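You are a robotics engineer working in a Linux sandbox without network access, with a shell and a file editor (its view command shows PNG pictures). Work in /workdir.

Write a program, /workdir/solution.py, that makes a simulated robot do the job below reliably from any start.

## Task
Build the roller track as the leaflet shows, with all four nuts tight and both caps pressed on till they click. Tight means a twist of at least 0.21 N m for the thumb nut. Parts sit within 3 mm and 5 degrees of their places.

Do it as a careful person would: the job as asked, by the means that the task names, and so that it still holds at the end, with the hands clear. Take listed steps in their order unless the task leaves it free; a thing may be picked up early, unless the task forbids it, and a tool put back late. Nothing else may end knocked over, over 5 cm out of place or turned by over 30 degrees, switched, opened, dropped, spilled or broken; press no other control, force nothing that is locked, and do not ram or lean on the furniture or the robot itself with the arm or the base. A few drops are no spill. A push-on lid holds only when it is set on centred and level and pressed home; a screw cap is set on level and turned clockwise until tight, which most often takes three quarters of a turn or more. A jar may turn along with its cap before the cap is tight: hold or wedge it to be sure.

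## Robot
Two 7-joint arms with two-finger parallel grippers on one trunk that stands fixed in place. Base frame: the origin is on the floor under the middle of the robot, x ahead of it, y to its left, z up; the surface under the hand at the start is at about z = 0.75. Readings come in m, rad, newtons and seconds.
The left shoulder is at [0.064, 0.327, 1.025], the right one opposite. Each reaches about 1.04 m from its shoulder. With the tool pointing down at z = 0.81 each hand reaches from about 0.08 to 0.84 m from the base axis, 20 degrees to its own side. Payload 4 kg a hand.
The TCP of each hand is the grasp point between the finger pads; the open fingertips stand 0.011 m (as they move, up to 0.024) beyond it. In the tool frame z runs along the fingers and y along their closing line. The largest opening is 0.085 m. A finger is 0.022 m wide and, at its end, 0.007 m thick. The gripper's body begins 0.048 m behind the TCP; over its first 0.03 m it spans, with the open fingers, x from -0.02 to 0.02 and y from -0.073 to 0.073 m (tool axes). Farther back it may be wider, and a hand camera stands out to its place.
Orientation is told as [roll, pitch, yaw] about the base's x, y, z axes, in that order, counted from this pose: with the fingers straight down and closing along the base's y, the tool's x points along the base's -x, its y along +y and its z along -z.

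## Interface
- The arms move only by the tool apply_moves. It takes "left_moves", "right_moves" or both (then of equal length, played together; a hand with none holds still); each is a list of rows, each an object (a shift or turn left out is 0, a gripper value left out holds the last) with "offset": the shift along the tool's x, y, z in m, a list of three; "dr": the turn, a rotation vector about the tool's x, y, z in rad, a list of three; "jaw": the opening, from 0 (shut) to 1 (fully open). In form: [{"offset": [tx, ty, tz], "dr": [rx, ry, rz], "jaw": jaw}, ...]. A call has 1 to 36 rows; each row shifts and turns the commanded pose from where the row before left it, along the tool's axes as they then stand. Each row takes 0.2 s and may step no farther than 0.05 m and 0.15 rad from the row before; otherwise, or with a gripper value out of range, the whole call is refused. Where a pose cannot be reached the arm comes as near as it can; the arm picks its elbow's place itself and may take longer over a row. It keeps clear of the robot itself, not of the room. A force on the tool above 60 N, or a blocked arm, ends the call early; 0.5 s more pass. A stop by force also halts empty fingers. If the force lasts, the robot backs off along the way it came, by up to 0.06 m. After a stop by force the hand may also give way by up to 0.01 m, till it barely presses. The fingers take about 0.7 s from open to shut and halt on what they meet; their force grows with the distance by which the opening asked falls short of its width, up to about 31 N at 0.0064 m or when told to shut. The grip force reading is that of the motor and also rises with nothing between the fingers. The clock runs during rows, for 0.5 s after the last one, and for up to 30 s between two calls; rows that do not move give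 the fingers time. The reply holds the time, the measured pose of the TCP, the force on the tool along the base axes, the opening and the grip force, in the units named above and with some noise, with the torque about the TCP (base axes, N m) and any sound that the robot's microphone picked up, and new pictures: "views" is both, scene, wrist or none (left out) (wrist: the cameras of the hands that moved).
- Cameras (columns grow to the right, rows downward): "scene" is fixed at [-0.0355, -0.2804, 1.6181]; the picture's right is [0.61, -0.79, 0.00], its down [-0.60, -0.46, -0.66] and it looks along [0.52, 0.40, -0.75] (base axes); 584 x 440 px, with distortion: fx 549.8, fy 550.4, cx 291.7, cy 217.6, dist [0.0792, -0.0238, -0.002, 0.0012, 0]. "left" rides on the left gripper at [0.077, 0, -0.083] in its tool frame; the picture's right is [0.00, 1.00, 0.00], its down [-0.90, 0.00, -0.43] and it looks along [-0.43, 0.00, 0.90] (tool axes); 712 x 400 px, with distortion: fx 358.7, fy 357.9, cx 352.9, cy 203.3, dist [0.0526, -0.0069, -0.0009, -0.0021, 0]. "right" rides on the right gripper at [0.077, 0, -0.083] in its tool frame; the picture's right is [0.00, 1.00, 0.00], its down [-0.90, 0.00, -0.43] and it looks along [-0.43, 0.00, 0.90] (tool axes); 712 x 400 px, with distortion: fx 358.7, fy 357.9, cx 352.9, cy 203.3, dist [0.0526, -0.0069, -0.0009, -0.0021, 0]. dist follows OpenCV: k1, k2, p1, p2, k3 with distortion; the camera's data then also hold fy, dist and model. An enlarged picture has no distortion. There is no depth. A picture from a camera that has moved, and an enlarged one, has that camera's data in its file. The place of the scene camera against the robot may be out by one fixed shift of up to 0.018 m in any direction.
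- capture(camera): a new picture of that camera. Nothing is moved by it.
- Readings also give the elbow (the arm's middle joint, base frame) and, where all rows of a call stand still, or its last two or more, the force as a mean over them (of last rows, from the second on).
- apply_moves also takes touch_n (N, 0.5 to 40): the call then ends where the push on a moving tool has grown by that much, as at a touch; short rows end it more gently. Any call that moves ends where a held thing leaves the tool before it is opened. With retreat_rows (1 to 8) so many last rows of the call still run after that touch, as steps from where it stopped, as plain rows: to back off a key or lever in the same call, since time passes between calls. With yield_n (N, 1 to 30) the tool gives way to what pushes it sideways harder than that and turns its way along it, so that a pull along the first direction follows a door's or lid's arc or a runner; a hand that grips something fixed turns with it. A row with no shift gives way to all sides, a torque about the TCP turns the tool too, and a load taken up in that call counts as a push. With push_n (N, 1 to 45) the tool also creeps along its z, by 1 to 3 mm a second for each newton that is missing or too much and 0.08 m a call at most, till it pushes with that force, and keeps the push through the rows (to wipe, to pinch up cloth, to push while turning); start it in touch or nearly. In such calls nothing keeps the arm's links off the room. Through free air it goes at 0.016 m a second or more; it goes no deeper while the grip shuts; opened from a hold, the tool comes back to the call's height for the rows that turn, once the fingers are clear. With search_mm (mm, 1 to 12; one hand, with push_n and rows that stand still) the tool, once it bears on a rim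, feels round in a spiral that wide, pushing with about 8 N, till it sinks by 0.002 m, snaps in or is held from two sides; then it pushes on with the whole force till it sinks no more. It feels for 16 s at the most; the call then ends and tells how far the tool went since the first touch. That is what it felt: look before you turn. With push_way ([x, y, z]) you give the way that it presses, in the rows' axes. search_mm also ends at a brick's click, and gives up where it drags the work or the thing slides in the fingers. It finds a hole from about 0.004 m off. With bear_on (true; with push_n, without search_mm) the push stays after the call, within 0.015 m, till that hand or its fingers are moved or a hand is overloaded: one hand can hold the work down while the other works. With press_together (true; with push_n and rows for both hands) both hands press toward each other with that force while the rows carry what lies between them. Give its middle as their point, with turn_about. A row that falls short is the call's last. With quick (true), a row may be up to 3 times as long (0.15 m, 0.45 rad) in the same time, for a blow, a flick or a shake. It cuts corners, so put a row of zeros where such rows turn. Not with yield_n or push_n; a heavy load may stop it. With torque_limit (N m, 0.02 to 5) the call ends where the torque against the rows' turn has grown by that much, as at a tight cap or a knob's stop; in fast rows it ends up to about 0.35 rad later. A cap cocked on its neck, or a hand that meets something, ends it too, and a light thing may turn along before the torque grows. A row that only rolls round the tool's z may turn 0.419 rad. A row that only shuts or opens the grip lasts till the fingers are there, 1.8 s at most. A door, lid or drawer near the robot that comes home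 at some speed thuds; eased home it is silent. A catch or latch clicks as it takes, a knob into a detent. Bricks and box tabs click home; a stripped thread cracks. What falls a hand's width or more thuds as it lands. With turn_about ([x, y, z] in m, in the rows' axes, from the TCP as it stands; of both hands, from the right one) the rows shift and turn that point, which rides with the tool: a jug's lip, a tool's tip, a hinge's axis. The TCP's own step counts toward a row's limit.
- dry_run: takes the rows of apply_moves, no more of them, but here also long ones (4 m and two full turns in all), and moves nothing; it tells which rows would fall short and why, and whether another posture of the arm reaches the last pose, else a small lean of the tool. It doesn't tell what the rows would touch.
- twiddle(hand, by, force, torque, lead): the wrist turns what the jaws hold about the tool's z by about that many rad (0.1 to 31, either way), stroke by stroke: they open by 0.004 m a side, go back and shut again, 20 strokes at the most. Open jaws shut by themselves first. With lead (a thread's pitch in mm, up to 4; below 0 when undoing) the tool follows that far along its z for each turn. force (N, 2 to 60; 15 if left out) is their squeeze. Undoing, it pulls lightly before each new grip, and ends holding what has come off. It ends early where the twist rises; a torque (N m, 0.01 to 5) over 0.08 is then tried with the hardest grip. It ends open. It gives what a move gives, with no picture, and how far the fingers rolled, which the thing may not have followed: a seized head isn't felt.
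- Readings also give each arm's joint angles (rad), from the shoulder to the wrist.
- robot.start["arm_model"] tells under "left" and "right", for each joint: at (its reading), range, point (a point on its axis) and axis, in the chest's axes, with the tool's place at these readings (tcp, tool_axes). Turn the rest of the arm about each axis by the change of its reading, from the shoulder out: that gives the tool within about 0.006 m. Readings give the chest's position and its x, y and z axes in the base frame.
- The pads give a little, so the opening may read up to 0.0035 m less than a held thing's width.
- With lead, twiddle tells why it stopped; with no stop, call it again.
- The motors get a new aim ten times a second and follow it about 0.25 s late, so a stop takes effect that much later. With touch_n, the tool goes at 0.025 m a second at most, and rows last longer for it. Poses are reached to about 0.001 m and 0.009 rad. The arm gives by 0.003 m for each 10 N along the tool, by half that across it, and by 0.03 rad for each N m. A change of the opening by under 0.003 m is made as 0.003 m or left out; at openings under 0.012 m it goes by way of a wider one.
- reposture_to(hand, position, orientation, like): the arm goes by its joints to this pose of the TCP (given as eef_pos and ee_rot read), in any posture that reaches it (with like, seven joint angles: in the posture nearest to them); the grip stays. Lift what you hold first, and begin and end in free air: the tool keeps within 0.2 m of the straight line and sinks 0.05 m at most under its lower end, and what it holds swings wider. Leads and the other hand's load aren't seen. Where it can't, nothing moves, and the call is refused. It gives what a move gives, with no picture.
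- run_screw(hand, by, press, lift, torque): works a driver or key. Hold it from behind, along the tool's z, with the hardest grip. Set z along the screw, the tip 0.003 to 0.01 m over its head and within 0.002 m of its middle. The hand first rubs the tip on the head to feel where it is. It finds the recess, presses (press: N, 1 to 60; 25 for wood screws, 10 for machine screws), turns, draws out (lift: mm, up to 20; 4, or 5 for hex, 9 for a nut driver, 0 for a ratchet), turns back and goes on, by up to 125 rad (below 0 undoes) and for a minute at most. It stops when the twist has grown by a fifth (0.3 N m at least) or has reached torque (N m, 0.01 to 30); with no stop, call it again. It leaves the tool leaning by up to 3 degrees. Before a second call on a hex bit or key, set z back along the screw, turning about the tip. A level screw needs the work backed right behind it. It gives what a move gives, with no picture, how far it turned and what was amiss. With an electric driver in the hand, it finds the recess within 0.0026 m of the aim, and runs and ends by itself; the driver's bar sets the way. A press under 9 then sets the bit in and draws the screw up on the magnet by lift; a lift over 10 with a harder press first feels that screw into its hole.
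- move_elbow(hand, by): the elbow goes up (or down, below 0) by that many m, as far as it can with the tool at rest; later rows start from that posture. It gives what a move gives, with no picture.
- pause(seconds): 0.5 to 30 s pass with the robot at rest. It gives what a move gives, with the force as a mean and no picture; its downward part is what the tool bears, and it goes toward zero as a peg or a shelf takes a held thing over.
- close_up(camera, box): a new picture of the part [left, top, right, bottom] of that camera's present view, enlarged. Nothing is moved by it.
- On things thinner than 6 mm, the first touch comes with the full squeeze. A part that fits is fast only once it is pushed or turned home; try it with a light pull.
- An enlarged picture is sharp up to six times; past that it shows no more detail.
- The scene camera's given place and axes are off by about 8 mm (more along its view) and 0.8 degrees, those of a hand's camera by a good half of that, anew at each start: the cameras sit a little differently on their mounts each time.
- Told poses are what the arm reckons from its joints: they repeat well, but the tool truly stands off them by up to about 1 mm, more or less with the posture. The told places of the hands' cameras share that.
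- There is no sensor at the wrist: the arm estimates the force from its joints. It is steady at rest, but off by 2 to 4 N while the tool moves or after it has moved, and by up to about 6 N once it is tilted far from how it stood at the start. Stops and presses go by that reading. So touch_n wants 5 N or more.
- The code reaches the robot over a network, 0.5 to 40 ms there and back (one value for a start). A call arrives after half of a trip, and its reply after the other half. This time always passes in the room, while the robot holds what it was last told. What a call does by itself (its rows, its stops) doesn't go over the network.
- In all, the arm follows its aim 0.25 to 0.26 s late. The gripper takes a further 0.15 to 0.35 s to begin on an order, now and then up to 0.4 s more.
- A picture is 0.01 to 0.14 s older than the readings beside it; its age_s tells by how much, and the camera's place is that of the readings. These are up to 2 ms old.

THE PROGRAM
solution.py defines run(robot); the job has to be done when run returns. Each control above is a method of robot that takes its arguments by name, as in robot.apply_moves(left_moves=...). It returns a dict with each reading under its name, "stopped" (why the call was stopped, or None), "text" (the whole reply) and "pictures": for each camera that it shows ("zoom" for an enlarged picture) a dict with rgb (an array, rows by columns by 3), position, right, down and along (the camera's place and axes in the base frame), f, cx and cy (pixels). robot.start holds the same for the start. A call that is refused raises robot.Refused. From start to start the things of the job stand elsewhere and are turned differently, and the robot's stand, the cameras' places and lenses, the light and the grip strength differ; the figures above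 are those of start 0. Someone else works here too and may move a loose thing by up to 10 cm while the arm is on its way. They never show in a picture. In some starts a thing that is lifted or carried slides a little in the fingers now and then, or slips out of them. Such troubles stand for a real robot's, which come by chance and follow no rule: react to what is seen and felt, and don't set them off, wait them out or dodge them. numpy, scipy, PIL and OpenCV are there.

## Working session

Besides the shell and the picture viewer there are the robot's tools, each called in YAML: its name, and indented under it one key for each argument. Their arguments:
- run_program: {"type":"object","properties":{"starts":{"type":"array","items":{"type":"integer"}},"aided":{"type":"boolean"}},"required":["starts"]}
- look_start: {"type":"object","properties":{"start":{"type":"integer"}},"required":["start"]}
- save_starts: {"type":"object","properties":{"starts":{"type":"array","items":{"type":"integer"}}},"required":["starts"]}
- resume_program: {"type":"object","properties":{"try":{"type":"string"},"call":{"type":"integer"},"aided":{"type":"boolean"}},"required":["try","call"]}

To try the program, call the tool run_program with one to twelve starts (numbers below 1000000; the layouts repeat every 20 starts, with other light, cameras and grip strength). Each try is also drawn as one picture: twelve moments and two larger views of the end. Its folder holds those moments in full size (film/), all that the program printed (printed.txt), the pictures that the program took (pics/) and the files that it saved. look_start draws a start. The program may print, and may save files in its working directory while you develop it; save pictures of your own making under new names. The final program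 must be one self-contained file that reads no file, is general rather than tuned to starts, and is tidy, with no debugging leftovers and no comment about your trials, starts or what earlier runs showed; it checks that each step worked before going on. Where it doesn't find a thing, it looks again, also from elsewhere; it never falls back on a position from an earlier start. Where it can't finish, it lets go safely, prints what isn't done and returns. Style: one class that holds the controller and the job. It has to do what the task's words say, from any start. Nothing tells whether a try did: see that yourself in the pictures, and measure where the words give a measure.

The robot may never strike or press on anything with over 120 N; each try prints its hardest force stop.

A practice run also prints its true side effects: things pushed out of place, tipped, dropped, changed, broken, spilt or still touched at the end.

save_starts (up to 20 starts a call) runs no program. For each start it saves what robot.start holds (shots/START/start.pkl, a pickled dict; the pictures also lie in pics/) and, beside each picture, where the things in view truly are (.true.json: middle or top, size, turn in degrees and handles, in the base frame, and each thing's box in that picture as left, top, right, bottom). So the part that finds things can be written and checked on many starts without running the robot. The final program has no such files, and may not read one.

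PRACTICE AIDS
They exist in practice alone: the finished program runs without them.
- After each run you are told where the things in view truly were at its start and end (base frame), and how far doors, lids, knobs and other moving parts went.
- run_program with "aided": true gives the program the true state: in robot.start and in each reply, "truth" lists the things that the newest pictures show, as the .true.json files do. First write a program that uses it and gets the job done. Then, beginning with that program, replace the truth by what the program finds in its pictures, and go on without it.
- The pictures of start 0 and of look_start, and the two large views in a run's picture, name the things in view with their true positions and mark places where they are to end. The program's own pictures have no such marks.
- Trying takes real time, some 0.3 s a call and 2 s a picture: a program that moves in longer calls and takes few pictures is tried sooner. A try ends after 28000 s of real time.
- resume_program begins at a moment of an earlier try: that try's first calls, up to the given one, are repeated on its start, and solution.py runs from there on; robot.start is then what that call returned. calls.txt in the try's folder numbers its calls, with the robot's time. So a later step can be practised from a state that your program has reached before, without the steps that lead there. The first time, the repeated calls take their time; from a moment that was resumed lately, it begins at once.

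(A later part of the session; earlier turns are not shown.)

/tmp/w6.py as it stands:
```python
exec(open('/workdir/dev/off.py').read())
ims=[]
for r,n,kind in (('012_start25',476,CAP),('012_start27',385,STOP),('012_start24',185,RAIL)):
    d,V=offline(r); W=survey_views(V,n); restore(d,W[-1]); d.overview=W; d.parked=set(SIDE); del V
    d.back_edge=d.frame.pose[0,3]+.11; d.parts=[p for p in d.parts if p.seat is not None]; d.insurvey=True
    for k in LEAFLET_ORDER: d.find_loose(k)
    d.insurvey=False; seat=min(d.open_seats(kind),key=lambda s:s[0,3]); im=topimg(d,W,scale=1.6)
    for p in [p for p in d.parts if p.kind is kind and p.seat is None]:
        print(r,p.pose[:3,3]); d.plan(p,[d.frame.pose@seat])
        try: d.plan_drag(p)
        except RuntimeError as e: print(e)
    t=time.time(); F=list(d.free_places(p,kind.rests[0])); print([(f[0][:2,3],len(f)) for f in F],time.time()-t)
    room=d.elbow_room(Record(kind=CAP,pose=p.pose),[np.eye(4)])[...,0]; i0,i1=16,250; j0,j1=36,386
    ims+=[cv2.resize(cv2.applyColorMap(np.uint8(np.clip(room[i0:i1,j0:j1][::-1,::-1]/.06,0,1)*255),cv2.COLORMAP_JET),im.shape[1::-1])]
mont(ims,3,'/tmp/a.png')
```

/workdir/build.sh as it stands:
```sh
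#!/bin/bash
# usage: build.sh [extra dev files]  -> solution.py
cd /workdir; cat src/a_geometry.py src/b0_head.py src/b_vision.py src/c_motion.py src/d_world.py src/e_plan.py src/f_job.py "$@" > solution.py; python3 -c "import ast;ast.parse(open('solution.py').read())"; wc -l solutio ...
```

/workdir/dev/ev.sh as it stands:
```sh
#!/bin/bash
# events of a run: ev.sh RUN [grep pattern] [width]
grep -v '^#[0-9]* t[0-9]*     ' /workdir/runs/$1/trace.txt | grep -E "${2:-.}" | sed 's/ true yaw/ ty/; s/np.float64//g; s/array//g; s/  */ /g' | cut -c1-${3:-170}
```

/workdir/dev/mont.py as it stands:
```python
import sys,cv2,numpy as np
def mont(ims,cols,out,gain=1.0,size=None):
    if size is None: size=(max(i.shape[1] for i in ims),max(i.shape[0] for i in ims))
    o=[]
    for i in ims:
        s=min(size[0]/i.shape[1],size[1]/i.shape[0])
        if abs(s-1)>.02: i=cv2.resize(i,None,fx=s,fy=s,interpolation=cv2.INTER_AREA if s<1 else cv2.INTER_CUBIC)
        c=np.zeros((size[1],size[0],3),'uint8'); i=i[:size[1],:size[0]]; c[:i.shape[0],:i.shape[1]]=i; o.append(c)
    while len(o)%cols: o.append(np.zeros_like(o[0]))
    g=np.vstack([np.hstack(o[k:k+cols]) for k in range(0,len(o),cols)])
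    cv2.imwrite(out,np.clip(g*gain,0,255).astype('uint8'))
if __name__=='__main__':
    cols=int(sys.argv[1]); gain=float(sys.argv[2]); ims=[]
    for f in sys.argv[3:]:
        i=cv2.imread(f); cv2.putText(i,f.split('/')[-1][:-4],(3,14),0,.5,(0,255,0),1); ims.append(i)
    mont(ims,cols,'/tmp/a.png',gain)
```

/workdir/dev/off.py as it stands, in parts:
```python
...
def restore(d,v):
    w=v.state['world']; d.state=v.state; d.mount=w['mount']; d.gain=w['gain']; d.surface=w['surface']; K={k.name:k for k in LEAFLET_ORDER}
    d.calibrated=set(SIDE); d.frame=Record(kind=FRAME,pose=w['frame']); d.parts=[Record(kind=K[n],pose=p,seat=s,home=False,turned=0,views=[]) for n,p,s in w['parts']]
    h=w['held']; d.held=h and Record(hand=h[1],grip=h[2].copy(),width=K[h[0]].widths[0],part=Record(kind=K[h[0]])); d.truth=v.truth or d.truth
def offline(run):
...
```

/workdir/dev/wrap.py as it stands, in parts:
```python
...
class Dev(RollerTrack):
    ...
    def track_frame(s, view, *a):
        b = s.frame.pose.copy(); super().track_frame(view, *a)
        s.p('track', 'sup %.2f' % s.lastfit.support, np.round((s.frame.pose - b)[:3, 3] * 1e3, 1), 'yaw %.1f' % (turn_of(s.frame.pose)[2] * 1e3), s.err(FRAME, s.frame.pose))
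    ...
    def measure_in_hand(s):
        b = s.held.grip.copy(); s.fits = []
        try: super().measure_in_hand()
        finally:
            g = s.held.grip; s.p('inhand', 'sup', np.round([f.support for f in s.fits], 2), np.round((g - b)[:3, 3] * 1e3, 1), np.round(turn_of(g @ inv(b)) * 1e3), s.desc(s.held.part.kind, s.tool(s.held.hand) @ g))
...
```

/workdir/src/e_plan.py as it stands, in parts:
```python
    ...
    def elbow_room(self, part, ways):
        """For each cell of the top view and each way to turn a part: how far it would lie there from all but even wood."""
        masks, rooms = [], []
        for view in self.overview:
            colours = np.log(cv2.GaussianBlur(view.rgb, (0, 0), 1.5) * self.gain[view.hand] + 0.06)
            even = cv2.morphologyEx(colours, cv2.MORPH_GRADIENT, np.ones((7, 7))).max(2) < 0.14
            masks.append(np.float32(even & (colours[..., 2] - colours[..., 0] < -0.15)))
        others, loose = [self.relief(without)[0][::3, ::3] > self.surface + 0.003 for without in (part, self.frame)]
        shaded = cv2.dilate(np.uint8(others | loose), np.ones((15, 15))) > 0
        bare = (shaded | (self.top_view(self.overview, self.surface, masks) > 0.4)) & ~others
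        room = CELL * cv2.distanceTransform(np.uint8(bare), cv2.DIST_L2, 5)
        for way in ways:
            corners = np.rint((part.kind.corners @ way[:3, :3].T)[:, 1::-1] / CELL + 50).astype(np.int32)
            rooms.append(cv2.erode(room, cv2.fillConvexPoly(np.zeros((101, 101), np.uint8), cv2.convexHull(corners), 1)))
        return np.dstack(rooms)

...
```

```bash
cd /workdir; cat src/f_job.py; cat dev/wrap.py; cat dev/off.py
```

```text
    # ------------------------------------------------------------ handling parts

    def approach(self, part, seat=None):
        """Brings a hand over a loose part, and looks and plans again until the plan fits what it sees.

        The plan takes the part to a seat if one is given and that can be done, and otherwise to a free spot.
        """
        for looks in range(5):
            plan = seat is not None and self.plan(part, [self.frame.pose @ seat]) or self.plan_aside(part)
            error = inv(self.tool(plan.hand)) @ plan.over
            if looks and plan.hand not in self.parked and norm(error[:3, 3]) < 0.012 and norm(turn_of(error)) < 0.3:
                return plan
            self.travel(plan.hand, plan.over, jaw=plan.width + 0.03)
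            part.views = part.views[-3:] + [self.look(plan.hand, part)]
            fit = self.identify(part)
            if fit.last_support - fit.spill < 0.55:
                raise RuntimeError(f'the {part.kind.name} is not where it was')
        raise RuntimeError(f'the {part.kind.name} looks different each time')

    @staticmethod
    def backed_off(tool, distance):
        """A tool pose drawn upward in the plane of the finger pads."""
        return nudged(tool, distance * unit(UP - tool[2, 1] * tool[:3, 1]))

    def holds(self, plan):
        return abs(self.opening(plan.hand) - plan.width + 0.0005) < 0.003

    def close_on(self, plan):
        """Lowers the fingers round a part, as far as they will go, and closes them on it."""
        hand, name = plan.hand, plan.part.kind.name
        self.glide(hand, plan.over, jaw=plan.width + plan.room)
        self.glide(hand, self.backed_off(plan.tool, 0.02), step=0.005, touch_n=15)
        if self.move(hand, plan.tool, step=0.005, touch_n=7):
            if norm((self.tool(hand) - plan.tool)[:3, 3]) > max(plan.spare, 0.003):
                raise RuntimeError(f'the fingers met something above the {name}')
            self.move(hand, self.backed_off(self.tool(hand), 0.002))
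        self.set_jaws(hand, 0)
        if not self.holds(plan):
            raise RuntimeError(f'the fingers did not close on the {name} as they should')

    def pick_up(self, plan):
        self.close_on(plan)
        tool = self.tool(plan.hand)
        plan.grip[:3, 3] += (inv(tool) @ plan.tool)[:3, 3] * [1, 0, 1]
        plan.grip = nudged(plan.grip, turn=turn_of(inv(tool) @ plan.tool) * Y)
        self.held = plan
        self.parts = [part for part in self.parts if part is not plan.part]
        self.glide(plan.hand, self.backed_off(tool, 0.02), step=0.005, touch_n=12)

    def measure_in_hand(self):
        """Finds where the held part is now: it may have slid in the fingers."""
        plan = self.held
        tool, part = self.tool(plan.hand), plan.part
        if not self.holds(plan):
            raise RuntimeError(f'the {part.kind.name} has slipped')
        part.pose = tool @ plan.grip
        view = self.look(plan.hand, part)

        def fit(along, down, swing, slide=(0, 0, 0)):
            if part.kind is ROLLER:    # the one end that shows tells next to nothing of its height and tilt
                down, swing = 0.0005, 1e-5
            return self.fit(part.kind, part.pose, [view], [along, 0.0007, down, 0.01, swing, 0.005], 0.0035,
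                            axes=tool[:3, :3], slide=tool[:3, :3] @ slide)

        kept = fit(0.0008, 0.002, 0.01)
        slid = max((fit(0.004, 0.007, 0.12, (x, 0, z)) for x in (-0.005, 0, 0.005) for z in (0, 0.006)),
                   key=lambda each: each.evidence)
        best = slid if slid.support > kept.support + 0.07 else kept
        if best.support < 0.4:
            raise RuntimeError(f'the {part.kind.name} does not sit in the fingers as it should')
        plan.grip = inv(tool) @ best.pose

    def withdraw(self, hand, room=0.011):
        """Opens the fingers by `room`, and draws the hand up."""
        self.set_jaws(hand, self.opening(hand) + room)
        self.move(hand, self.within_reach(hand, self.backed_off(self.tool(hand), 0.025)), step=0.013)
        self.move(hand, self.within_reach(hand, raised(self.tool(hand), 0.05)), jaw=0.06)

    def let_go(self, room):
        plan, self.held = self.held, None
        plan.part.pose, plan.part.views = self.tool(plan.hand) @ plan.grip, []
        self.parts.append(plan.part)
        self.withdraw(plan.hand, room)

    def lay_down(self, where):
        """Sets the held part down at a pose on the table, feeling for the surface."""
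        hand = self.held.hand
        target = where @ inv(self.held.grip)
        self.travel(hand, raised(target, 0.02))
        self.move(hand, raised(target, -0.012), step=0.003, touch_n=6)
        self.let_go(self.held.room)

    def drag(self, plan):
        """Slides a part along under the closed fingertips."""
        hand, part = plan.hand, plan.part
        self.glide(hand, plan.over, jaw=0)
        self.move(hand, raised(plan.tool, -0.004), step=0.005, touch_n=7)
        if (self.tool(hand) - plan.tool)[2, 3] > 0.005:
            raise RuntimeError(f'the fingers met something above the {part.kind.name}')
        self.move(hand, nudged(self.tool(hand), (plan.goal - part.pose)[:3, 3]), step=0.002, push_n=8)
        self.move(hand, raised(self.tool(hand), 0.02), step=0.01)
        self.withdraw(hand)
        part.pose = plan.goal

    def set_aside(self, plan):
        """Moves a part to a free spot, and looks how it lies there."""
        if plan.grip is None:
            self.drag(plan)
        else:
            self.pick_up(plan)
            self.lay_down(plan.goal)
        plan.part.views = [self.look(plan.hand, plan.part)]
        self.identify(plan.part)

    def insert(self, seat):
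        """Lowers the held part into its seat, after measuring both it and the frame from just above."""
        plan = self.held
        hand, kind = plan.hand, plan.part.kind
        twin = min(kind.twins, key=lambda each: norm(self.frame.pose @ seat @ each - plan.goal))

        def aim(height):
            return raised(self.frame.pose @ seat @ twin @ inv(plan.grip), height)

        def gap():
            return (self.tool(hand) - aim(0))[2, 3]

        for _ in range(3):
            self.travel(hand, aim(kind.entry + 0.012))
            self.measure_in_hand()
            self.track_frame(self.look(hand))
            self.move(hand, aim(kind.entry + 0.005), aim(-0.004), step=0.004, touch_n=7)
            caught = kind is ROLLER
            if not caught and (kind.home or gap() > 0.0025) and self.holds(plan):
                caught = 'two sides' in self.push(hand, 8, search_mm=2.5)
            if -0.0045 < gap() < (0.7 * min(kind.entry, 0.0105) if caught else 0.0025) and self.holds(plan):
                plan.part.seat, self.put_in[kind.name, *seat[:2, 3]] = seat, plan.part
                return self.let_go(0.011 if kind is ROLLER else 0.024)
        raise RuntimeError(f'the {kind.name} does not go into its seat')

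    def shows_in(self, seat, part, hand):
        """Whether a close look shows a part in a seat."""
        self.track_frame(self.look(hand))
        part.views = [self.look(hand, part)]
        return self.sits(part, seat)

    # ------------------------------------------------------------ the steps of the job

    def fit_part(self, kind, seat):
        """Fetches the loose part of a kind that is nearest to the work, turns it over if need be, and seats it."""
        loose = [part for part in self.parts if part.kind is kind and part.seat is None]
        if not loose:
            raise RuntimeError(f'no loose {kind.name} is in sight')
        loose.sort(key=lambda each: norm((each.pose - self.frame.pose)[:2, 3]))
        part = next((each for each in loose if self.plan(each, [self.frame.pose @ seat])), loose[self.surveys % len(loose)])
        for _ in range(4):
            plan = self.approach(part, seat)
            if plan.final:
                self.pick_up(plan)
                self.insert(seat)
                if not self.shows_in(seat, part, plan.hand):
                    raise RuntimeError(f'the {kind.name} is not in its seat')
                return
            self.set_aside(plan)
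        raise RuntimeError(f'the {kind.name} could not be turned the right way up')

    def upright_grip(self, point):
        """The hand and the upright tool pose that reach a point most easily, and how hard that is."""
        tools = np.array([tool_pose(point, yaw) for yaw in np.arange(24) * np.pi / 12])
        costs = {hand: self.strain(hand, tools, 0.02) + 0.3 * (1 + tools[:, 0, 0]) + 0.1 * (hand in self.parked) for hand in SIDE}
        hand = min(costs, key=lambda each: costs[each].min())
        return hand, tools[np.argmin(costs[hand])], costs[hand].min()

    def draw_nearer(self):
        """Slides the work toward the robot by its near rail if a stud is out of reach, as far as a loose rail allows."""
        def spare_reach(shift):
            tools = [tool_pose((self.frame.pose @ seat)[:3, 3] + shift + 0.045 * UP, 0) for seat in NUT.seats]
            stretch = max(min(norm(self.posture(hand, tool).way) for hand in SIDE) for tool in tools)
            return self.upper_arm + self.forearm - stretch

        if spare_reach(0) > 0.013:
            return
        way = -self.frame.pose[:3, 0] * np.sign(self.frame.pose[0, 0])
        distance = next((each for each in np.arange(0, 0.14, 0.005) if spare_reach(each * way) > 0.035), 0.14)
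        for part in sorted(self.parts, key=lambda each: each.kind is not RAIL):
            corners = placed(part.pose, part.kind.corners) - self.frame.pose[:3, 3]
            across, ahead = corners @ np.cross(way, UP), corners @ way - FRAME.plan_size[0] / 2
            if part.seat is None and across.min() < 0.19 and across.max() > -0.19 and ahead.mean() > 0:
                if part.kind is RAIL:
                    distance = min(distance, ahead.min() - 0.035)
                elif ahead.min() < distance + 0.025:
                    self.set_aside(self.approach(part))
        rail = min(self.seated(RAIL), key=lambda part: part.pose[0, 3])
        plan = self.plan(rail, [rail.pose]) if distance > 0.008 else None
        if plan:
            hand = plan.hand
            self.travel(hand, plan.over, jaw=plan.width + 0.03)
            self.close_on(plan)
            start = self.tool(hand)
            goal = nudged(start, (distance + 0.007) * way)
            self.move(hand, goal, step=0.006)
            self.move_frame(nudged(self.frame.pose, (self.tool(hand) - start)[:3, 3] * [1, 1, 0]))
            self.move(hand, nudged(self.tool(hand), (self.tool(hand) - goal)[:3, 3]))    # takes the strain off the arm
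            self.withdraw(hand, 0.03)
            self.survey()

    def twist(self, nut, hand, by):
        """Turns a nut with the fingers, by so much at the most, and tells whether it stopped at the torque asked for."""
        down = PITCH * np.clip(nut.turned / (2 * np.pi), 0, 4)
        grip = (self.frame.pose @ nut.seat)[:3, 3] + (tip_length(0.028) - 0.005 - down) * UP
        self.move(hand, tool_pose(grip, yaw_and_lean(self.tool(hand), 0)[0]), step=0.005, touch_n=7)
        text = self.call('twiddle', hand=hand, by=by, lead=np.sign(by) * 1000 * PITCH, torque=TIGHT)['text']
        nut.turned += np.sign(by) * abs(float(re.search(r'rolled: *(\S+)', text)[1]))
        return 'rose to the torque' in text

    def screw_down(self, nut):
        """Turns a nut that sits on its stud down until it is tight; one that binds early is backed off again."""
        hand, tool, _ = self.upright_grip(nut.pose[:3, 3] + 0.02 * UP)
        self.travel(hand, raised(tool, 0.03), jaw=0.045)
        self.track_frame(self.look(hand))
        tight = any(self.twist(nut, hand, 20) for _ in range(6))
        self.withdraw(hand, 0.02)
        home = pose((*nut.seat[:2, 3], NUT.home))
        low = self.shows_in(home, nut, hand)
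        if not tight or not (low or nut.turned > 25):
            if not low:
                self.travel(hand, raised(tool, 0.03), jaw=0.045)
                self.twist(nut, hand, -min(nut.turned + 2, 20))
                nut.turned = 0.0
            raise RuntimeError('a thumb nut did not run down its stud')
        nut.seat, nut.home = home, True

    def press_home(self, cap):
        """Presses a cap that sits on its peg with the closed fingertips until it clicks."""
        hand, tool, _ = self.upright_grip(cap.pose[:3, 3] + (0.011 + tip_length(0)) * UP)
        self.travel(hand, raised(tool, 0.02), jaw=0)
        self.glide(hand, tool, step=0.01)
        clicked = any('snap' in self.push(hand, force) for force in (20, 30, 40, 45))
        self.move(hand, raised(self.tool(hand), 0.01))
        self.withdraw(hand)
        home = pose((*cap.seat[:2, 3], CAP.home))
        if not clicked and not self.shows_in(raised(home, -0.002), cap, hand):
            raise RuntimeError('a cap did not click')
        cap.seat, cap.home = home, True

    def open_seats(self, kind):
        return [seat for seat in kind.seats if all(norm((seat - part.seat)[:2, 3]) > 0.01 for part in self.seated(kind))]

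    def build(self):
        """Does, in the leaflet's order, whatever is not yet done."""
        for kind in LEAFLET_ORDER:
            while self.open_seats(kind):
                if (kind is RAIL or kind is NUT) and self.seated(RAIL):
                    self.draw_nearer()
                self.fit_part(kind, min(self.open_seats(kind), key=lambda seat: round((self.frame.pose @ seat)[0, 3], 1)))
            for part in self.seated(kind):
                if kind.home and not part.home:
                    self.screw_down(part) if kind is NUT else self.press_home(part)

    def recover(self):
        """Puts back what a hand still holds, and draws both hands clear."""
        self.call('pause', seconds=1)
        try:
            if self.held and self.opening(self.held.hand) > 0.008:
                self.lay_down(self.held.start)
        except RuntimeError as trouble:
            self.report(trouble)
        self.held = None
        for hand in SIDE.keys() - self.parked:
            self.withdraw(hand)

    def run(self):
        for _ in range(ATTEMPTS):
            try:
                self.survey()
                self.build()
                break
            except (RuntimeError, self.robot.Refused) as trouble:
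                self.report(trouble)
                self.recover()
        for hand in SIDE:
            self.park(hand)
        for kind in LEAFLET_ORDER:
            missing = len(kind.seats) - sum(part.home or not kind.home for part in self.seated(kind))
            if missing:
                print(f'Not done: {missing} of {len(kind.seats)} {kind.name}s.')

    def report(self, trouble):
        print(f'At {self.state["time"]:.0f} s: {trouble}.')


def run(robot):
    RollerTrack(robot).run()


# ======================= development wrapper (not part of the final program)
import pickle, time, traceback
np.set_printoptions(precision=4, suppress=True, linewidth=200)
NAMES = {'frame': 'track frame', 'roller': 'steel roller', 'cap': 'peg cap'}
class Dev(RollerTrack):
    def __init__(s, robot):
        s.log = open('log.pkl', 'wb'); s.n = 0; s.f = open('trace.txt', 'w', buffering=1); s.truth = robot.start.get('truth'); s.t0 = time.time()
        super().__init__(robot)
    def p(s, *a): print(f'#{s.n} t{s.state["time"]:.0f}', *a, file=s.f)
    def call(s, control, **k):
        s.n += 1; r = super().call(control, **k)
        if r.get('truth'): s.truth = r['truth']
        if r.get('pictures'):
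            pickle.dump({**{a: b for a, b in s.state.items() if a not in ('pictures', 'arm_model')}, 'truth': r.get('truth'), 'pictures': r['pictures'], 'call': control, 'args': k, 'n': s.n, 'world': s.world()}, s.log); s.log.flush()
        else:
            h = 'right' if control == 'pause' else k.get('hand') or [a for a in SIDE if a + '_moves' in k][0]; L = s.state
            extra = ' | '.join(l for l in r['text'].split('\n') if not l.startswith(('left_', 'right_', 'time', 'chest')) and 'joints allow' not in l)
            s.p('   ', control[:5], h[0], np.array(L[h + '_eef_pos']), np.round(L[h + '_ee_rot'], 2), 'F', L[h + '_force'], 'Mz', L[h + '_moment'][2], 'w', L[h + '_width'], 'q', np.round(L[h + '_joint angles'], 1), extra[:260])
        return r
    def world(s):
        return dict(frame=s.frame and s.frame.pose.copy(), mount={h: m.copy() for h, m in s.mount.items()}, gain=dict(s.gain), surface=s.surface,
                    parts=[(p.kind.name, p.pose.copy(), p.seat) for p in s.parts], held=s.held and (s.held.part.kind.name, s.held.hand, s.held.grip.copy()))
    def err(s, kind, T):
        ts = [t for t in s.truth or [] if t['name'] == NAMES.get(kind.name, kind.name)]
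        if not ts: return ''
        c = T[:3, 3] + (0.0395 * UP if kind is FRAME else 0); t = min(ts, key=lambda t: norm(np.array(t['centre']) - c))
        return f'err {np.round((c - t["centre"]) * 1e3, 1)} true yaw {t["yaw"]} tilt {t["tilt"]}'
    def desc(s, kind, T): return f'{kind.name} {T[:3, 3]} z{np.round(T[:3, 2], 2)} x{np.round(T[:2, 0], 3)} {s.err(kind, T)}'
    def fit(s, *a, **k):
        s.prevfit = getattr(s, 'lastfit', None); s.lastfit = super().fit(*a, **k); s.fits.append(s.lastfit); return s.lastfit
    def calibrate(s, h):
        super().calibrate(h); s.p('calib', h, np.round(s.mount[h][:3, 3] * 1e3, 1), np.round(turn_of(s.mount[h]) * 1e3, 1), 'sup %.2f' % max(s.lastfit.support, 0), s.desc(FRAME, s.frame.pose))
    def survey(s):
        s.insurvey = True
        try: super().survey()
        finally: s.insurvey = False
        s.p('survey', s.desc(FRAME, s.frame.pose), [(k.name[:5], [round(float(p.score[0] - 1.5 * p.score[1]), 2) for p in s.parts if p.kind is k and p.seat is None]) for k in LEAFLET_ORDER])
    def identify(s, part):
        r = super().identify(part)
        if not s.insurvey: s.p('identify', 'sup %.2f last %.2f spill %.2f' % (r.support, r.last_support, r.spill), s.desc(part.kind, part.pose))
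        part.score = (r.support, r.spill); return r
    def report(s, t): s.p('TROUBLE', t); super().report(t)
    insurvey = False; fits = []
    def track_frame(s, view, *a):
        b = s.frame.pose.copy(); super().track_frame(view, *a)
        s.p('track', 'sup %.2f' % s.lastfit.support, np.round((s.frame.pose - b)[:3, 3] * 1e3, 1), 'yaw %.1f' % (turn_of(s.frame.pose)[2] * 1e3), s.err(FRAME, s.frame.pose))
    def plan(s, part, *a, **k):
        t = time.time(); r = super().plan(part, *a, **k)
        s.p('plan', part.kind.name, k, '%.1fs' % (time.time() - t), r and (r.hand, round(float(r.cost), 2), 'pick', np.round(np.degrees(np.hstack(yaw_and_lean(r.tool, 0))[:3])), 'place', np.round(np.degrees(np.hstack(yaw_and_lean(r.goal @ inv(r.grip), 0))[:3])), 'grip', np.round(r.grip[:3, 3] * 1e3, 1), r.room)); return r
    def plan_drag(s, part):
        r = super().plan_drag(part); s.p('plandrag', part.kind.name, r.hand, (r.goal - part.pose)[:3, 3], 'yaw %.0f' % np.degrees(yaw_and_lean(r.tool, 0)[0]), (r.tool - part.pose)[:3, 3]); return r
    def measure_in_hand(s):
        b = s.held.grip.copy(); s.fits = []
        try: super().measure_in_hand()
        finally:
            g = s.held.grip; s.p('inhand', 'sup', np.round([f.support for f in s.fits], 2), np.round((g - b)[:3, 3] * 1e3, 1), np.round(turn_of(g @ inv(b)) * 1e3), s.desc(s.held.part.kind, s.tool(s.held.hand) @ g))
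    def sits(s, part, seat):
        r = None
        try: r = super().sits(part, seat); return r
        finally: s.p('review' if s.insurvey else 'confirm', r, 'sup %.2f' % s.lastfit.support, np.round((s.lastfit.pose - s.frame.pose @ seat)[:3, 3] * 1e3, 1), s.desc(part.kind, s.lastfit.pose))
def run(robot):
    d = Dev(robot)
    try: d.run()
    except Exception: print(traceback.format_exc()[-700:]); d.p(traceback.format_exc())
    finally: print('sim', d.state['time'], 'real', round(time.time() - d.t0), 'calls', d.n)
# offline harness with the real class: exec(open('/workdir/dev/off.py').read())
import sys,pickle,time,json,os,glob; sys.path.insert(0,'/workdir/dev')
from mont import mont
_p=sorted(glob.glob('/workdir/src/*.py'))
exec(''.join(open(f).read() for f in _p)+open('/workdir/dev/wrap.py').read())
def entries(run):
    f=open(f'/workdir/runs/{run}/log.pkl','rb')
    while True:
        try: e=pickle.load(f)
        except EOFError: return
        yield from e if isinstance(e,list) else [e]
def restore(d,v):
    w=v.state['world']; d.state=v.state; d.mount=w['mount']; d.gain=w['gain']; d.surface=w['surface']; K={k.name:k for k in LEAFLET_ORDER}
    d.calibrated=set(SIDE); d.frame=Record(kind=FRAME,pose=w['frame']); d.parts=[Record(kind=K[n],pose=p,seat=s,home=False,turned=0,views=[]) for n,p,s in w['parts']]
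    h=w['held']; d.held=h and Record(hand=h[1],grip=h[2].copy(),width=K[h[0]].widths[0],part=Record(kind=K[h[0]])); d.truth=v.truth or d.truth
def offline(run):
    s=int(run.split('start')[1].split('_')[0]); st=pickle.load(open(f'/workdir/shots/{s%20}/start.pkl','rb'))
    cwd=os.getcwd(); os.chdir('/tmp'); d=Dev(Record(start=st)); os.chdir(cwd); d.f=sys.stdout
    d.things=json.load(open(f'/workdir/shots/{s%20}/pics/000_scene.true.json'))['things']; d.truth=d.things
    out=[]
    for e in entries(run):
        for k,p in e['pictures'].items():
            h=e['args'].get('camera',k)
            if h=='scene': continue
            d.state=e; w=d.make_view(h,p); w.truth=e.get('truth'); w.zoom=k=='zoom'; w.opening=e[h+'_width']; w.n=e['n']; w.state=e; out.append(w)
    return d,out
def draw(v,view,items,gain=None,reach=.001,fingers=False,screens=[]):
    gain=gain or 130/np.median(view.rgb)
    im=np.clip(view.rgb[...,::-1]*gain,0,255).astype('uint8').copy(); cam=v.camera(view)
    for kind,T in items:
        t=v.trace(kind,T,view,reach,screens)
        for r in t:
            u=project(view,cam,r[:3])[0]; ok=abs(r[7])<.0004+r[6]
            cv2.circle(im,(int(u[0]*8),int(u[1]*8)),8,(0,255,0) if ok else (0,0,255),-1,cv2.LINE_AA,3)
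    if fingers:
        for b in finger_blocks(view.opening):
            c=project(view,cam,placed(view.tool,b.corners))[0]; cv2.polylines(im,[cv2.convexHull(np.clip(c,-2000,2000).astype('i4'))],True,(255,0,255),1)
    return im
def prep(r):
    d,V=offline(r); p=d.p; d.p=lambda *a:None; V0=[v for v in V if not v.zoom]
    m=[i for i,v in enumerate(V0) if v.hand!=V0[0].hand][0]
    for W in (V0[:m],V0[m:2*m]):
        h=W[0].hand; d.balance(h,W[:4]); d.overview=W[:4]; d.find_frame(); d.match_camera(h,W)
    d.overview=V0[:4]+V0[m:m+4]; d.find_frame(); d.p=p; return d,V,{v.n:v for v in V}
def truth(v,kind,near):
    ts=[t for t in v.truth if t['name']==NAMES.get(kind.name,kind.name)]; return min(ts,key=lambda t:norm(np.array(t['centre'])-near))
def crop(d,v,items,point,half,size=420,pts=None):
    im=draw(d,v,[]); cam=d.camera(v); u,z=project(v,cam,point); h=int(half*v.focal[0]/z); s=size/(2*h)
    c=cv2.resize(cv2.getRectSubPix(im,(2*h,2*h),(float(u[0]),float(u[1]))),(size,size),interpolation=cv2.INTER_CUBIC)
    for k,T in items:
        for t in d.trace(k,T,v,.001,[]):
            w=(project(v,cam,t[:3])[0]-u+h)*s; cv2.circle(c,(int(w[0]),int(w[1])),2,(0,255,0) if abs(t[7])<.0004 else (0,0,255),-1)
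    return c
def survey_views(V,n,k=8):
    """The 8 overview views of the survey that ended at call n."""
    W=[v for v in V if not v.zoom and v.n<=n and v.tool[2,3]>1.02 and abs(v.tool[2,2])>.995]
    return W[-k:]
def topimg(d,views,h=None,box=(.25,.95,-.55,.5),scale=3):
    h=d.surface if h is None else h
    im=np.dstack([d.top_view(views,h,[v.rgb[...,k]*d.gain[v.hand][k] for v in views]) for k in (2,1,0)])
    i0,i1=[int((x-.2)/CELL) for x in box[:2]]; j0,j1=[int((y+.66)/CELL) for y in box[2:]]
    im=np.clip(im[i0:i1,j0:j1][::-1,::-1]*150,0,255).astype('uint8'); return cv2.resize(im,None,fx=scale,fy=scale,interpolation=cv2.INTER_CUBIC)
```

```bash
cd /workdir; sed -i 's/np.ones((15, 15))) > 0$/np.ones((27, 27))) > 0/' src/e_plan.py; grep -n "27, 27" src/e_plan.py; time python3 /tmp/w6.py 2>&1 | cut -c1-250
```

```text
107:        shaded = cv2.dilate(np.uint8(others | loose), np.ones((27, 27))) > 0
012_start25 [ 0.4978 -0.0963  0.7652]
#0 t1455 plan cap {} 0.5s ('right', 1.54, 'pick', array([-90.,  13.,  -2.]), 'place', array([-132.,    7.,   -7.]), 'grip', array([ 4.5, -0. , 22.1]), 0.011)
there is no way to grip the cap as it lies
[(array([ 0.524, -0.162]), 1), (array([ 0.575, -0.159]), 1), (array([ 0.626, -0.156]), 1)] 0.31018996238708496
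012_start27 [ 0.4813 -0.1663  0.7714]
#0 t1253 plan end stop {} 0.7s ('left', 2.9, 'pick', array([ -2.,  -0., -10.]), 'place', array([180.,   0.,  10.]), 'grip', array([44.3,  0. , 10. ]), 0.005)
#0 t1253 plandrag end stop right [-0.0134 -0.0323  0.    ] yaw -158 [0.     0.     0.0387]
[(array([ 0.473, -0.213]), 6), (array([ 0.422, -0.207]), 6), (array([ 0.524, -0.201]), 2)] 0.3384239673614502
012_start24 [ 0.5189 -0.07    0.7663]
#0 t273 plan guide rail {} 0.1s ('right', 1.44, 'pick', array([-90.,   0.,  -0.]), 'place', array([-90.,  -0.,  -0.]), 'grip', array([-0. , -0. , 20.9]), 0.005)
#0 t273 plandrag guide rail right [-0.015  0.     0.   ] yaw -150 [0.     0.     0.0307]
012_start24 [ 0.5502 -0.1676  0.7661]
#0 t273 plan guide rail {} 0.1s ('right', 1.46, 'pick', array([-90.,  -0.,   0.]), 'place', array([-90.,  -0.,  -0.]), 'grip', array([ 0. , -0. , 21.4]), 0.005)
#0 t273 plandrag guide rail right [0.0134 0.0323 0.    ] yaw -158 [0.     0.     0.0307]
[(array([0.656, 0.189]), 2), (array([0.656, 0.24 ]), 2), (array([ 0.779, -0.495]), 2)] 0.32061123847961426
real	0m44.179s
user	0m42.980s
sys	0m0.883s
```

View /tmp/a.png

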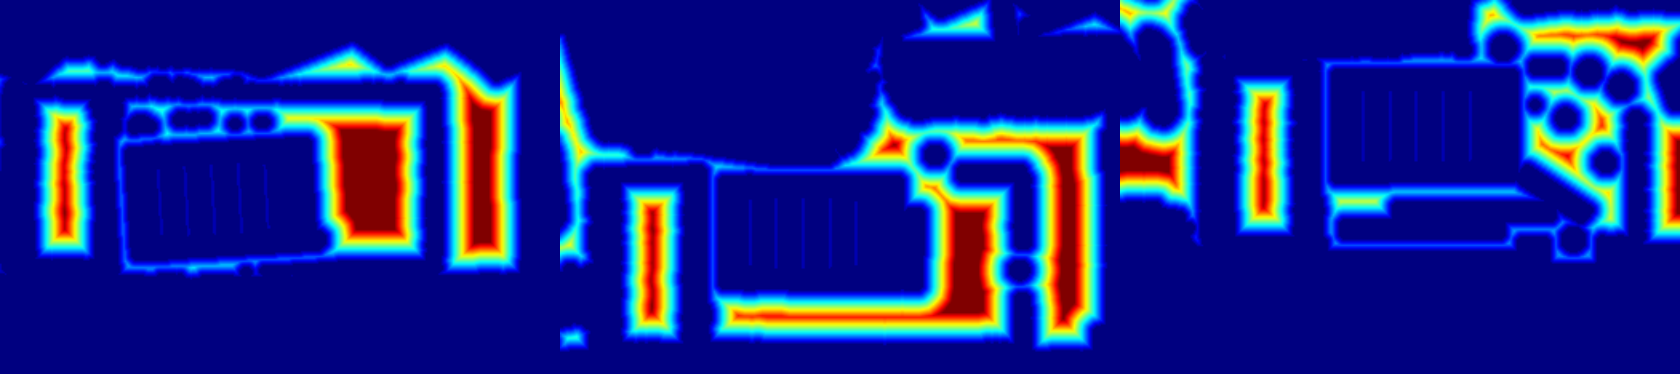

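```bash
cd /workdir; cat > /tmp/x1.py <<'E'
exec(open('/workdir/dev/off.py').read())
d,V=offline('012_start26'); N={v.n:v for v in V}
for n in [v.n for v in V if v.zoom and v.state['world']['held'] and v.state['world']['held'][0]=='roller']:
    v=N[n]; restore(d,v); d.look=lambda *a:v; d.holds=lambda p:True
    try: d.measure_in_hand()
    except RuntimeError as e: print(e)
for r,n in (('012_start26',589),('012_start21',332)):
    if r!='012_start26': del V,N; d,V=offline(r); N={v.n:v for v in V}
    v=N[n]; restore(d,v)
    try: d.track_frame(v)
    except RuntimeError as e: print(e, d.lastfit.support, d.lastfit.evidence)
E
python3 /tmp/x1.py 2>&1 | cut -c1-230; dev/ev.sh 012_start26 'inhand.*roller' 230; ./build.sh dev/wrap.py
```

```text
#0 t107 inhand sup [0.57 0.58 0.58 0.58 0.58 0.06 0.06] [-1.2 -0.   0.1] [ 0. -0. -0.] roller [ 0.7093 -0.1354  0.8143] z[-1.    0.01 -0.  ] x[-0.002 -0.262] err [0.3 0.6 2.3] true yaw -90.0 tilt 90
#0 t130 inhand sup [0.64 0.64 0.64 0.64 0.64 0.64 0.15] [0.4 0.1 0.1] [-0. -0.  0.] roller [ 0.7111 -0.0872  0.8142] z[ 1. -0.  0.] x[-0.002  0.257] err [ 0.1 -0.2 -0.8] true yaw -90.0 tilt 90
#0 t152 inhand sup [0.65 0.65 0.65 0.65 0.65 0.05 0.05] [-0.2 -0.   0.1] [-0.  0.  0.] roller [ 0.7103 -0.0358  0.813 ] z[ 1.   -0.01 -0.  ] x[0.002 0.005] err [-0.7  0.2  1. ] true yaw 69.0 tilt 96
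#0 t155 inhand sup [0.57 0.57 0.57 0.57 0.57 0.57 0.57] [0.7 0.1 0.1] [-0. -0.  0.] roller [ 0.7119 -0.0337  0.8139] z[ 1.   -0.    0.01] x[-0.005 -0.004] err [-0.1  0.3  0.9] true yaw 87.0 tilt 91
#0 t159 inhand sup [0.53 0.55 0.53 0.53 0.53 0.53 0.53] [ 0.5 -0.2 -0. ] [ 0.  0. -0.] roller [ 0.7066 -0.0352  0.8113] z[ 1.    0.   -0.01] x[ 0.007 -0.004] err [ 5.6 -0.2  1.3] true yaw 99.0 tilt 87
#0 t240 inhand sup [0.59 0.56 0.6  0.6  0.6  0.12 0.12] [-1.   0.   0.1] [-0. -0.  0.] roller [ 0.709  -0.0364  0.8135] z[ 1. -0. -0.] x[0.002 0.002] err [-0.  -0.4  3.5] true yaw -86.0 tilt 89
#0 t244 inhand sup [0.5 0.5 0.5 0.5 0.5 0.5 0.5] [0.4 0.  0.1] [-0. -0.  0.] roller [ 0.711  -0.0335  0.8149] z[ 1. -0. -0.] x[ 0.001 -0.005] err [-0.  -0.5  2.9] true yaw -92.0 tilt 90
#0 t247 inhand sup [0.55 0.55 0.55 0.55 0.55 0.55 0.55] [-0.3 -0.   0.1] [ 0. -0. -0.] roller [ 0.7097 -0.0315  0.8121] z[ 1.   -0.   -0.01] x[ 0.007 -0.002] err [-0.3  0.5  3.1] true yaw -93.0 tilt 91
#0 t323 inhand sup [0.56 0.41 0.56 0.56 0.56 0.56 0.56] [0.1 0.1 0.1] [-0. -0.  0.] roller [ 0.7109 -0.035   0.8143] z[-1.  0. -0.] x[-0.    -0.007] err [-0.1 -0.   0.3] true yaw 91.0 tilt 90
#0 t326 inhand sup [0.36 0.48 0.48 0.31 0.31 0.33 0.33] [-4.8  0.3  0. ] [-1. -0.  1.] roller [ 0.7033 -0.0353  0.8124] z[-1.    0.01  0.01] x[-0.005  0.001] err [ 0.3 -0.3  0.4] true yaw 103.0 tilt 90
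#0 t328 inhand sup [0.33 0.43 0.43 0.33 0.33 0.33 0.33] [-5.1  0.   0. ] [-0. -0.  0.] roller [ 0.7043 -0.0333  0.8121] z[-1. -0. -0.] x[0.004 0.005] err [ 0.3 -0.3  0.1] true yaw 160.0 tilt 95
#0 t452 inhand sup [0.63 0.63 0.63 0.63 0.63 0.63 0.05] [0.3 0.1 0.1] [-0.  0.  0.] roller [ 0.7099 -0.0364  0.813 ] z[-1. -0. -0.] x[ 0.001 -0.007] err [ 0.9 -0.4 -1. ] true yaw -57.0 tilt 89
#0 t474 inhand sup [0.63 0.1  0.1  0.63 0.63 0.63 0.63] [0.7 0.1 0.1] [-0. -0.  0.] roller [0.7105 0.0153 0.8131] z[1. 0. 0.] x[-0.001 -0.003] err [ 0.5 -0.7  0.1] true yaw -81.0 tilt 90
#0 t496 inhand sup [0.76 0.09 0.76 0.76 0.76 0.46 0.46] [ 1.   0.  -0.1] [ 0.  0. -0.] roller [0.7106 0.0651 0.8135] z[-1.  0.  0.] x[-0.002 -0.257] err [ 0.6 -0.9 -1.5] true yaw -91.0 tilt 90
#0 t518 inhand sup [0.68 0.44 0.69 0.69 0.69 0.44 0.44] [1.  0.2 0. ] [-0. -0. -0.] roller [0.7103 0.1141 0.8139] z[-1.   -0.01  0.  ] x[-0.001 -0.005] err [ 0.3  0.1 -1.1] true yaw -98.0 tilt 90
#0 t1639 track sup 0.50 [0. 0. 0.] yaw 79.2 err [-0.   0.5 -1.1] true yaw -86.0 tilt 0
#0 t1154 track sup 0.86 [0.1 0.1 0. ] yaw -2.9 err [-1.1 -0.6 -0.8] true yaw -90.0 tilt 0
#57 t107 inhand sup [0.58 0.59 0.59 0.59 0.59 0.49 0.49] [-1.2 -0. 0.1] [ 0. -0. -0.] roller [ 0.7093 -0.1354 0.8143] z[-1. 0.01 -0. ] x[-0.002 -0.262] err [0.3 0.6 2.3] ty -90.0 tilt 90
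#74 t130 inhand sup [0.65 0.65 0.65 0.65 0.65 0.64 0.64] [0.4 0.2 0.1] [-0. -0. 1.] roller [ 0.7111 -0.0873 0.8143] z[ 1. -0. 0.] x[-0.002 0.257] err [ 0.1 -0.3 -0.7] ty -90.0 tilt 90
#91 t152 inhand sup [0.65 0.65 0.65 0.65 0.65 0.62 0.62] [-0.2 -0. 0. ] [-0. 0. 0.] roller [ 0.7102 -0.0358 0.813 ] z[ 1. -0.01 -0. ] x[0.002 0.005] err [-0.8 0.2 1. ] ty 69.0 tilt 96
#95 t155 inhand sup [0.58 0.58 0.58 0.58 0.58 0.66 0.57] [ 6.2 0.2 -0. ] [-0. -0. 0.] roller [ 0.7172 -0.0338 0.815 ] z[ 1. -0. 0.01] x[-0.005 -0.004] err [5.2 0.2 2. ] ty 87.0 tilt 91
#99 t159 inhand sup [0.64 0.54 0.54 0.65 0.65 0.65 0.65] [ 0.5 -0.2 -0. ] [ 0. 0. -0.] roller [ 0.7066 -0.0352 0.8113] z[ 1. 0. -0.01] x[ 0.007 -0.004] err [ 5.6 -0.2 1.3] ty 99.0 tilt 87
#140 t240 inhand sup [0.61 0.61 0.61 0.61 0.61 0.56 0.56] [-1.2 0.1 0.1] [-0. -0. 0.] roller [ 0.7088 -0.0364 0.8135] z[ 1. -0. -0.] x[0.002 0.002] err [-0.2 -0.4 3.5] ty -86.0 tilt 89
#144 t244 inhand sup [0.53 0.51 0.51 0.51 0.51 0.6 0.6 ] [ 0.4 -0. 0.1] [ 0. -0. -0.] roller [ 0.711 -0.0334 0.8149] z[ 1. -0. -0.] x[ 0.001 -0.005] err [-0. -0.4 2.9] ty -92.0 tilt 90
#148 t247 inhand sup [0.55 0.55 0.55 0.55 0.55 0.55 0.55] [-0.3 0.1 0.1] [-0. -0. 0.] roller [ 0.7096 -0.0316 0.8121] z[ 1. -0. -0.01] x[ 0.007 -0.002] err [-0.4 0.4 3.1] ty -93.0 tilt 91
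#189 t323 inhand sup [0.57 0.53 0.57 0.57 0.57 0.66 0.66] [ 5.4 0.3 -0. ] [-0. 0. 1.] roller [ 0.7161 -0.0352 0.8153] z[-1. 0.01 -0. ] x[-0. -0.007] err [ 5.1 -0.2 1.3] ty 91.0 tilt 90
#193 t326 inhand sup [0.5 0.48 0.48 0.5 0.49 0.5 0.5 ] [ 0.1 0. -0. ] [-0. 0. 0.] roller [ 0.7082 -0.0351 0.8133] z[-1. 0.01 0. ] x[-0.005 0.002] err [ 5.2 -0.1 1.3] ty 103.0 tilt 90
#197 t328 inhand sup [0.33 0.43 0.43 0.51 0.52 0.56 0.56] [-0.6 -0. 0. ] [ 0. -0. -0.] roller [ 0.7087 -0.0332 0.8129] z[-1. -0. -0.] x[0.004 0.005] err [ 4.7 -0.2 0.9] ty 160.0 tilt 95
#260 t452 inhand sup [0.64 0.63 0.63 0.63 0.63 0.66 0.66] [0.3 0.1 0.1] [-0. 0. 0.] roller [ 0.7099 -0.0364 0.813 ] z[-1. -0. -0.] x[ 0.001 -0.007] err [ 0.9 -0.4 -1. ] ty -57.0 tilt 89
#277 t474 inhand sup [0.64 0.1 0.1 0.64 0.64 0.61 0.61] [0.8 0.2 0.1] [-0. -0. 1.] roller [0.7106 0.0152 0.8131] z[1. 0. 0.] x[-0.001 -0.003] err [ 0.6 -0.8 0.1] ty -81.0 tilt 90
#294 t496 inhand sup [0.76 0.06 0.76 0.76 0.77 0.71 0.71] [ 1. 0. -0.1] [-0. 0. -0.] roller [0.7106 0.0651 0.8135] z[-1. 0. 0.] x[-0.002 -0.257] err [ 0.6 -0.9 -1.5] ty -91.0 tilt 90
#311 t518 inhand sup [0.68 0.27 0.69 0.69 0.69 0.37 0.42] [1. 0.2 0. ] [-0. -0. -0.] roller [0.7103 0.1141 0.8139] z[-1. -0.01 0. ] x[-0.001 -0.005] err [ 0.3 0.1 -1.1] ty -98.0 tilt 90
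1303 solution.py
```

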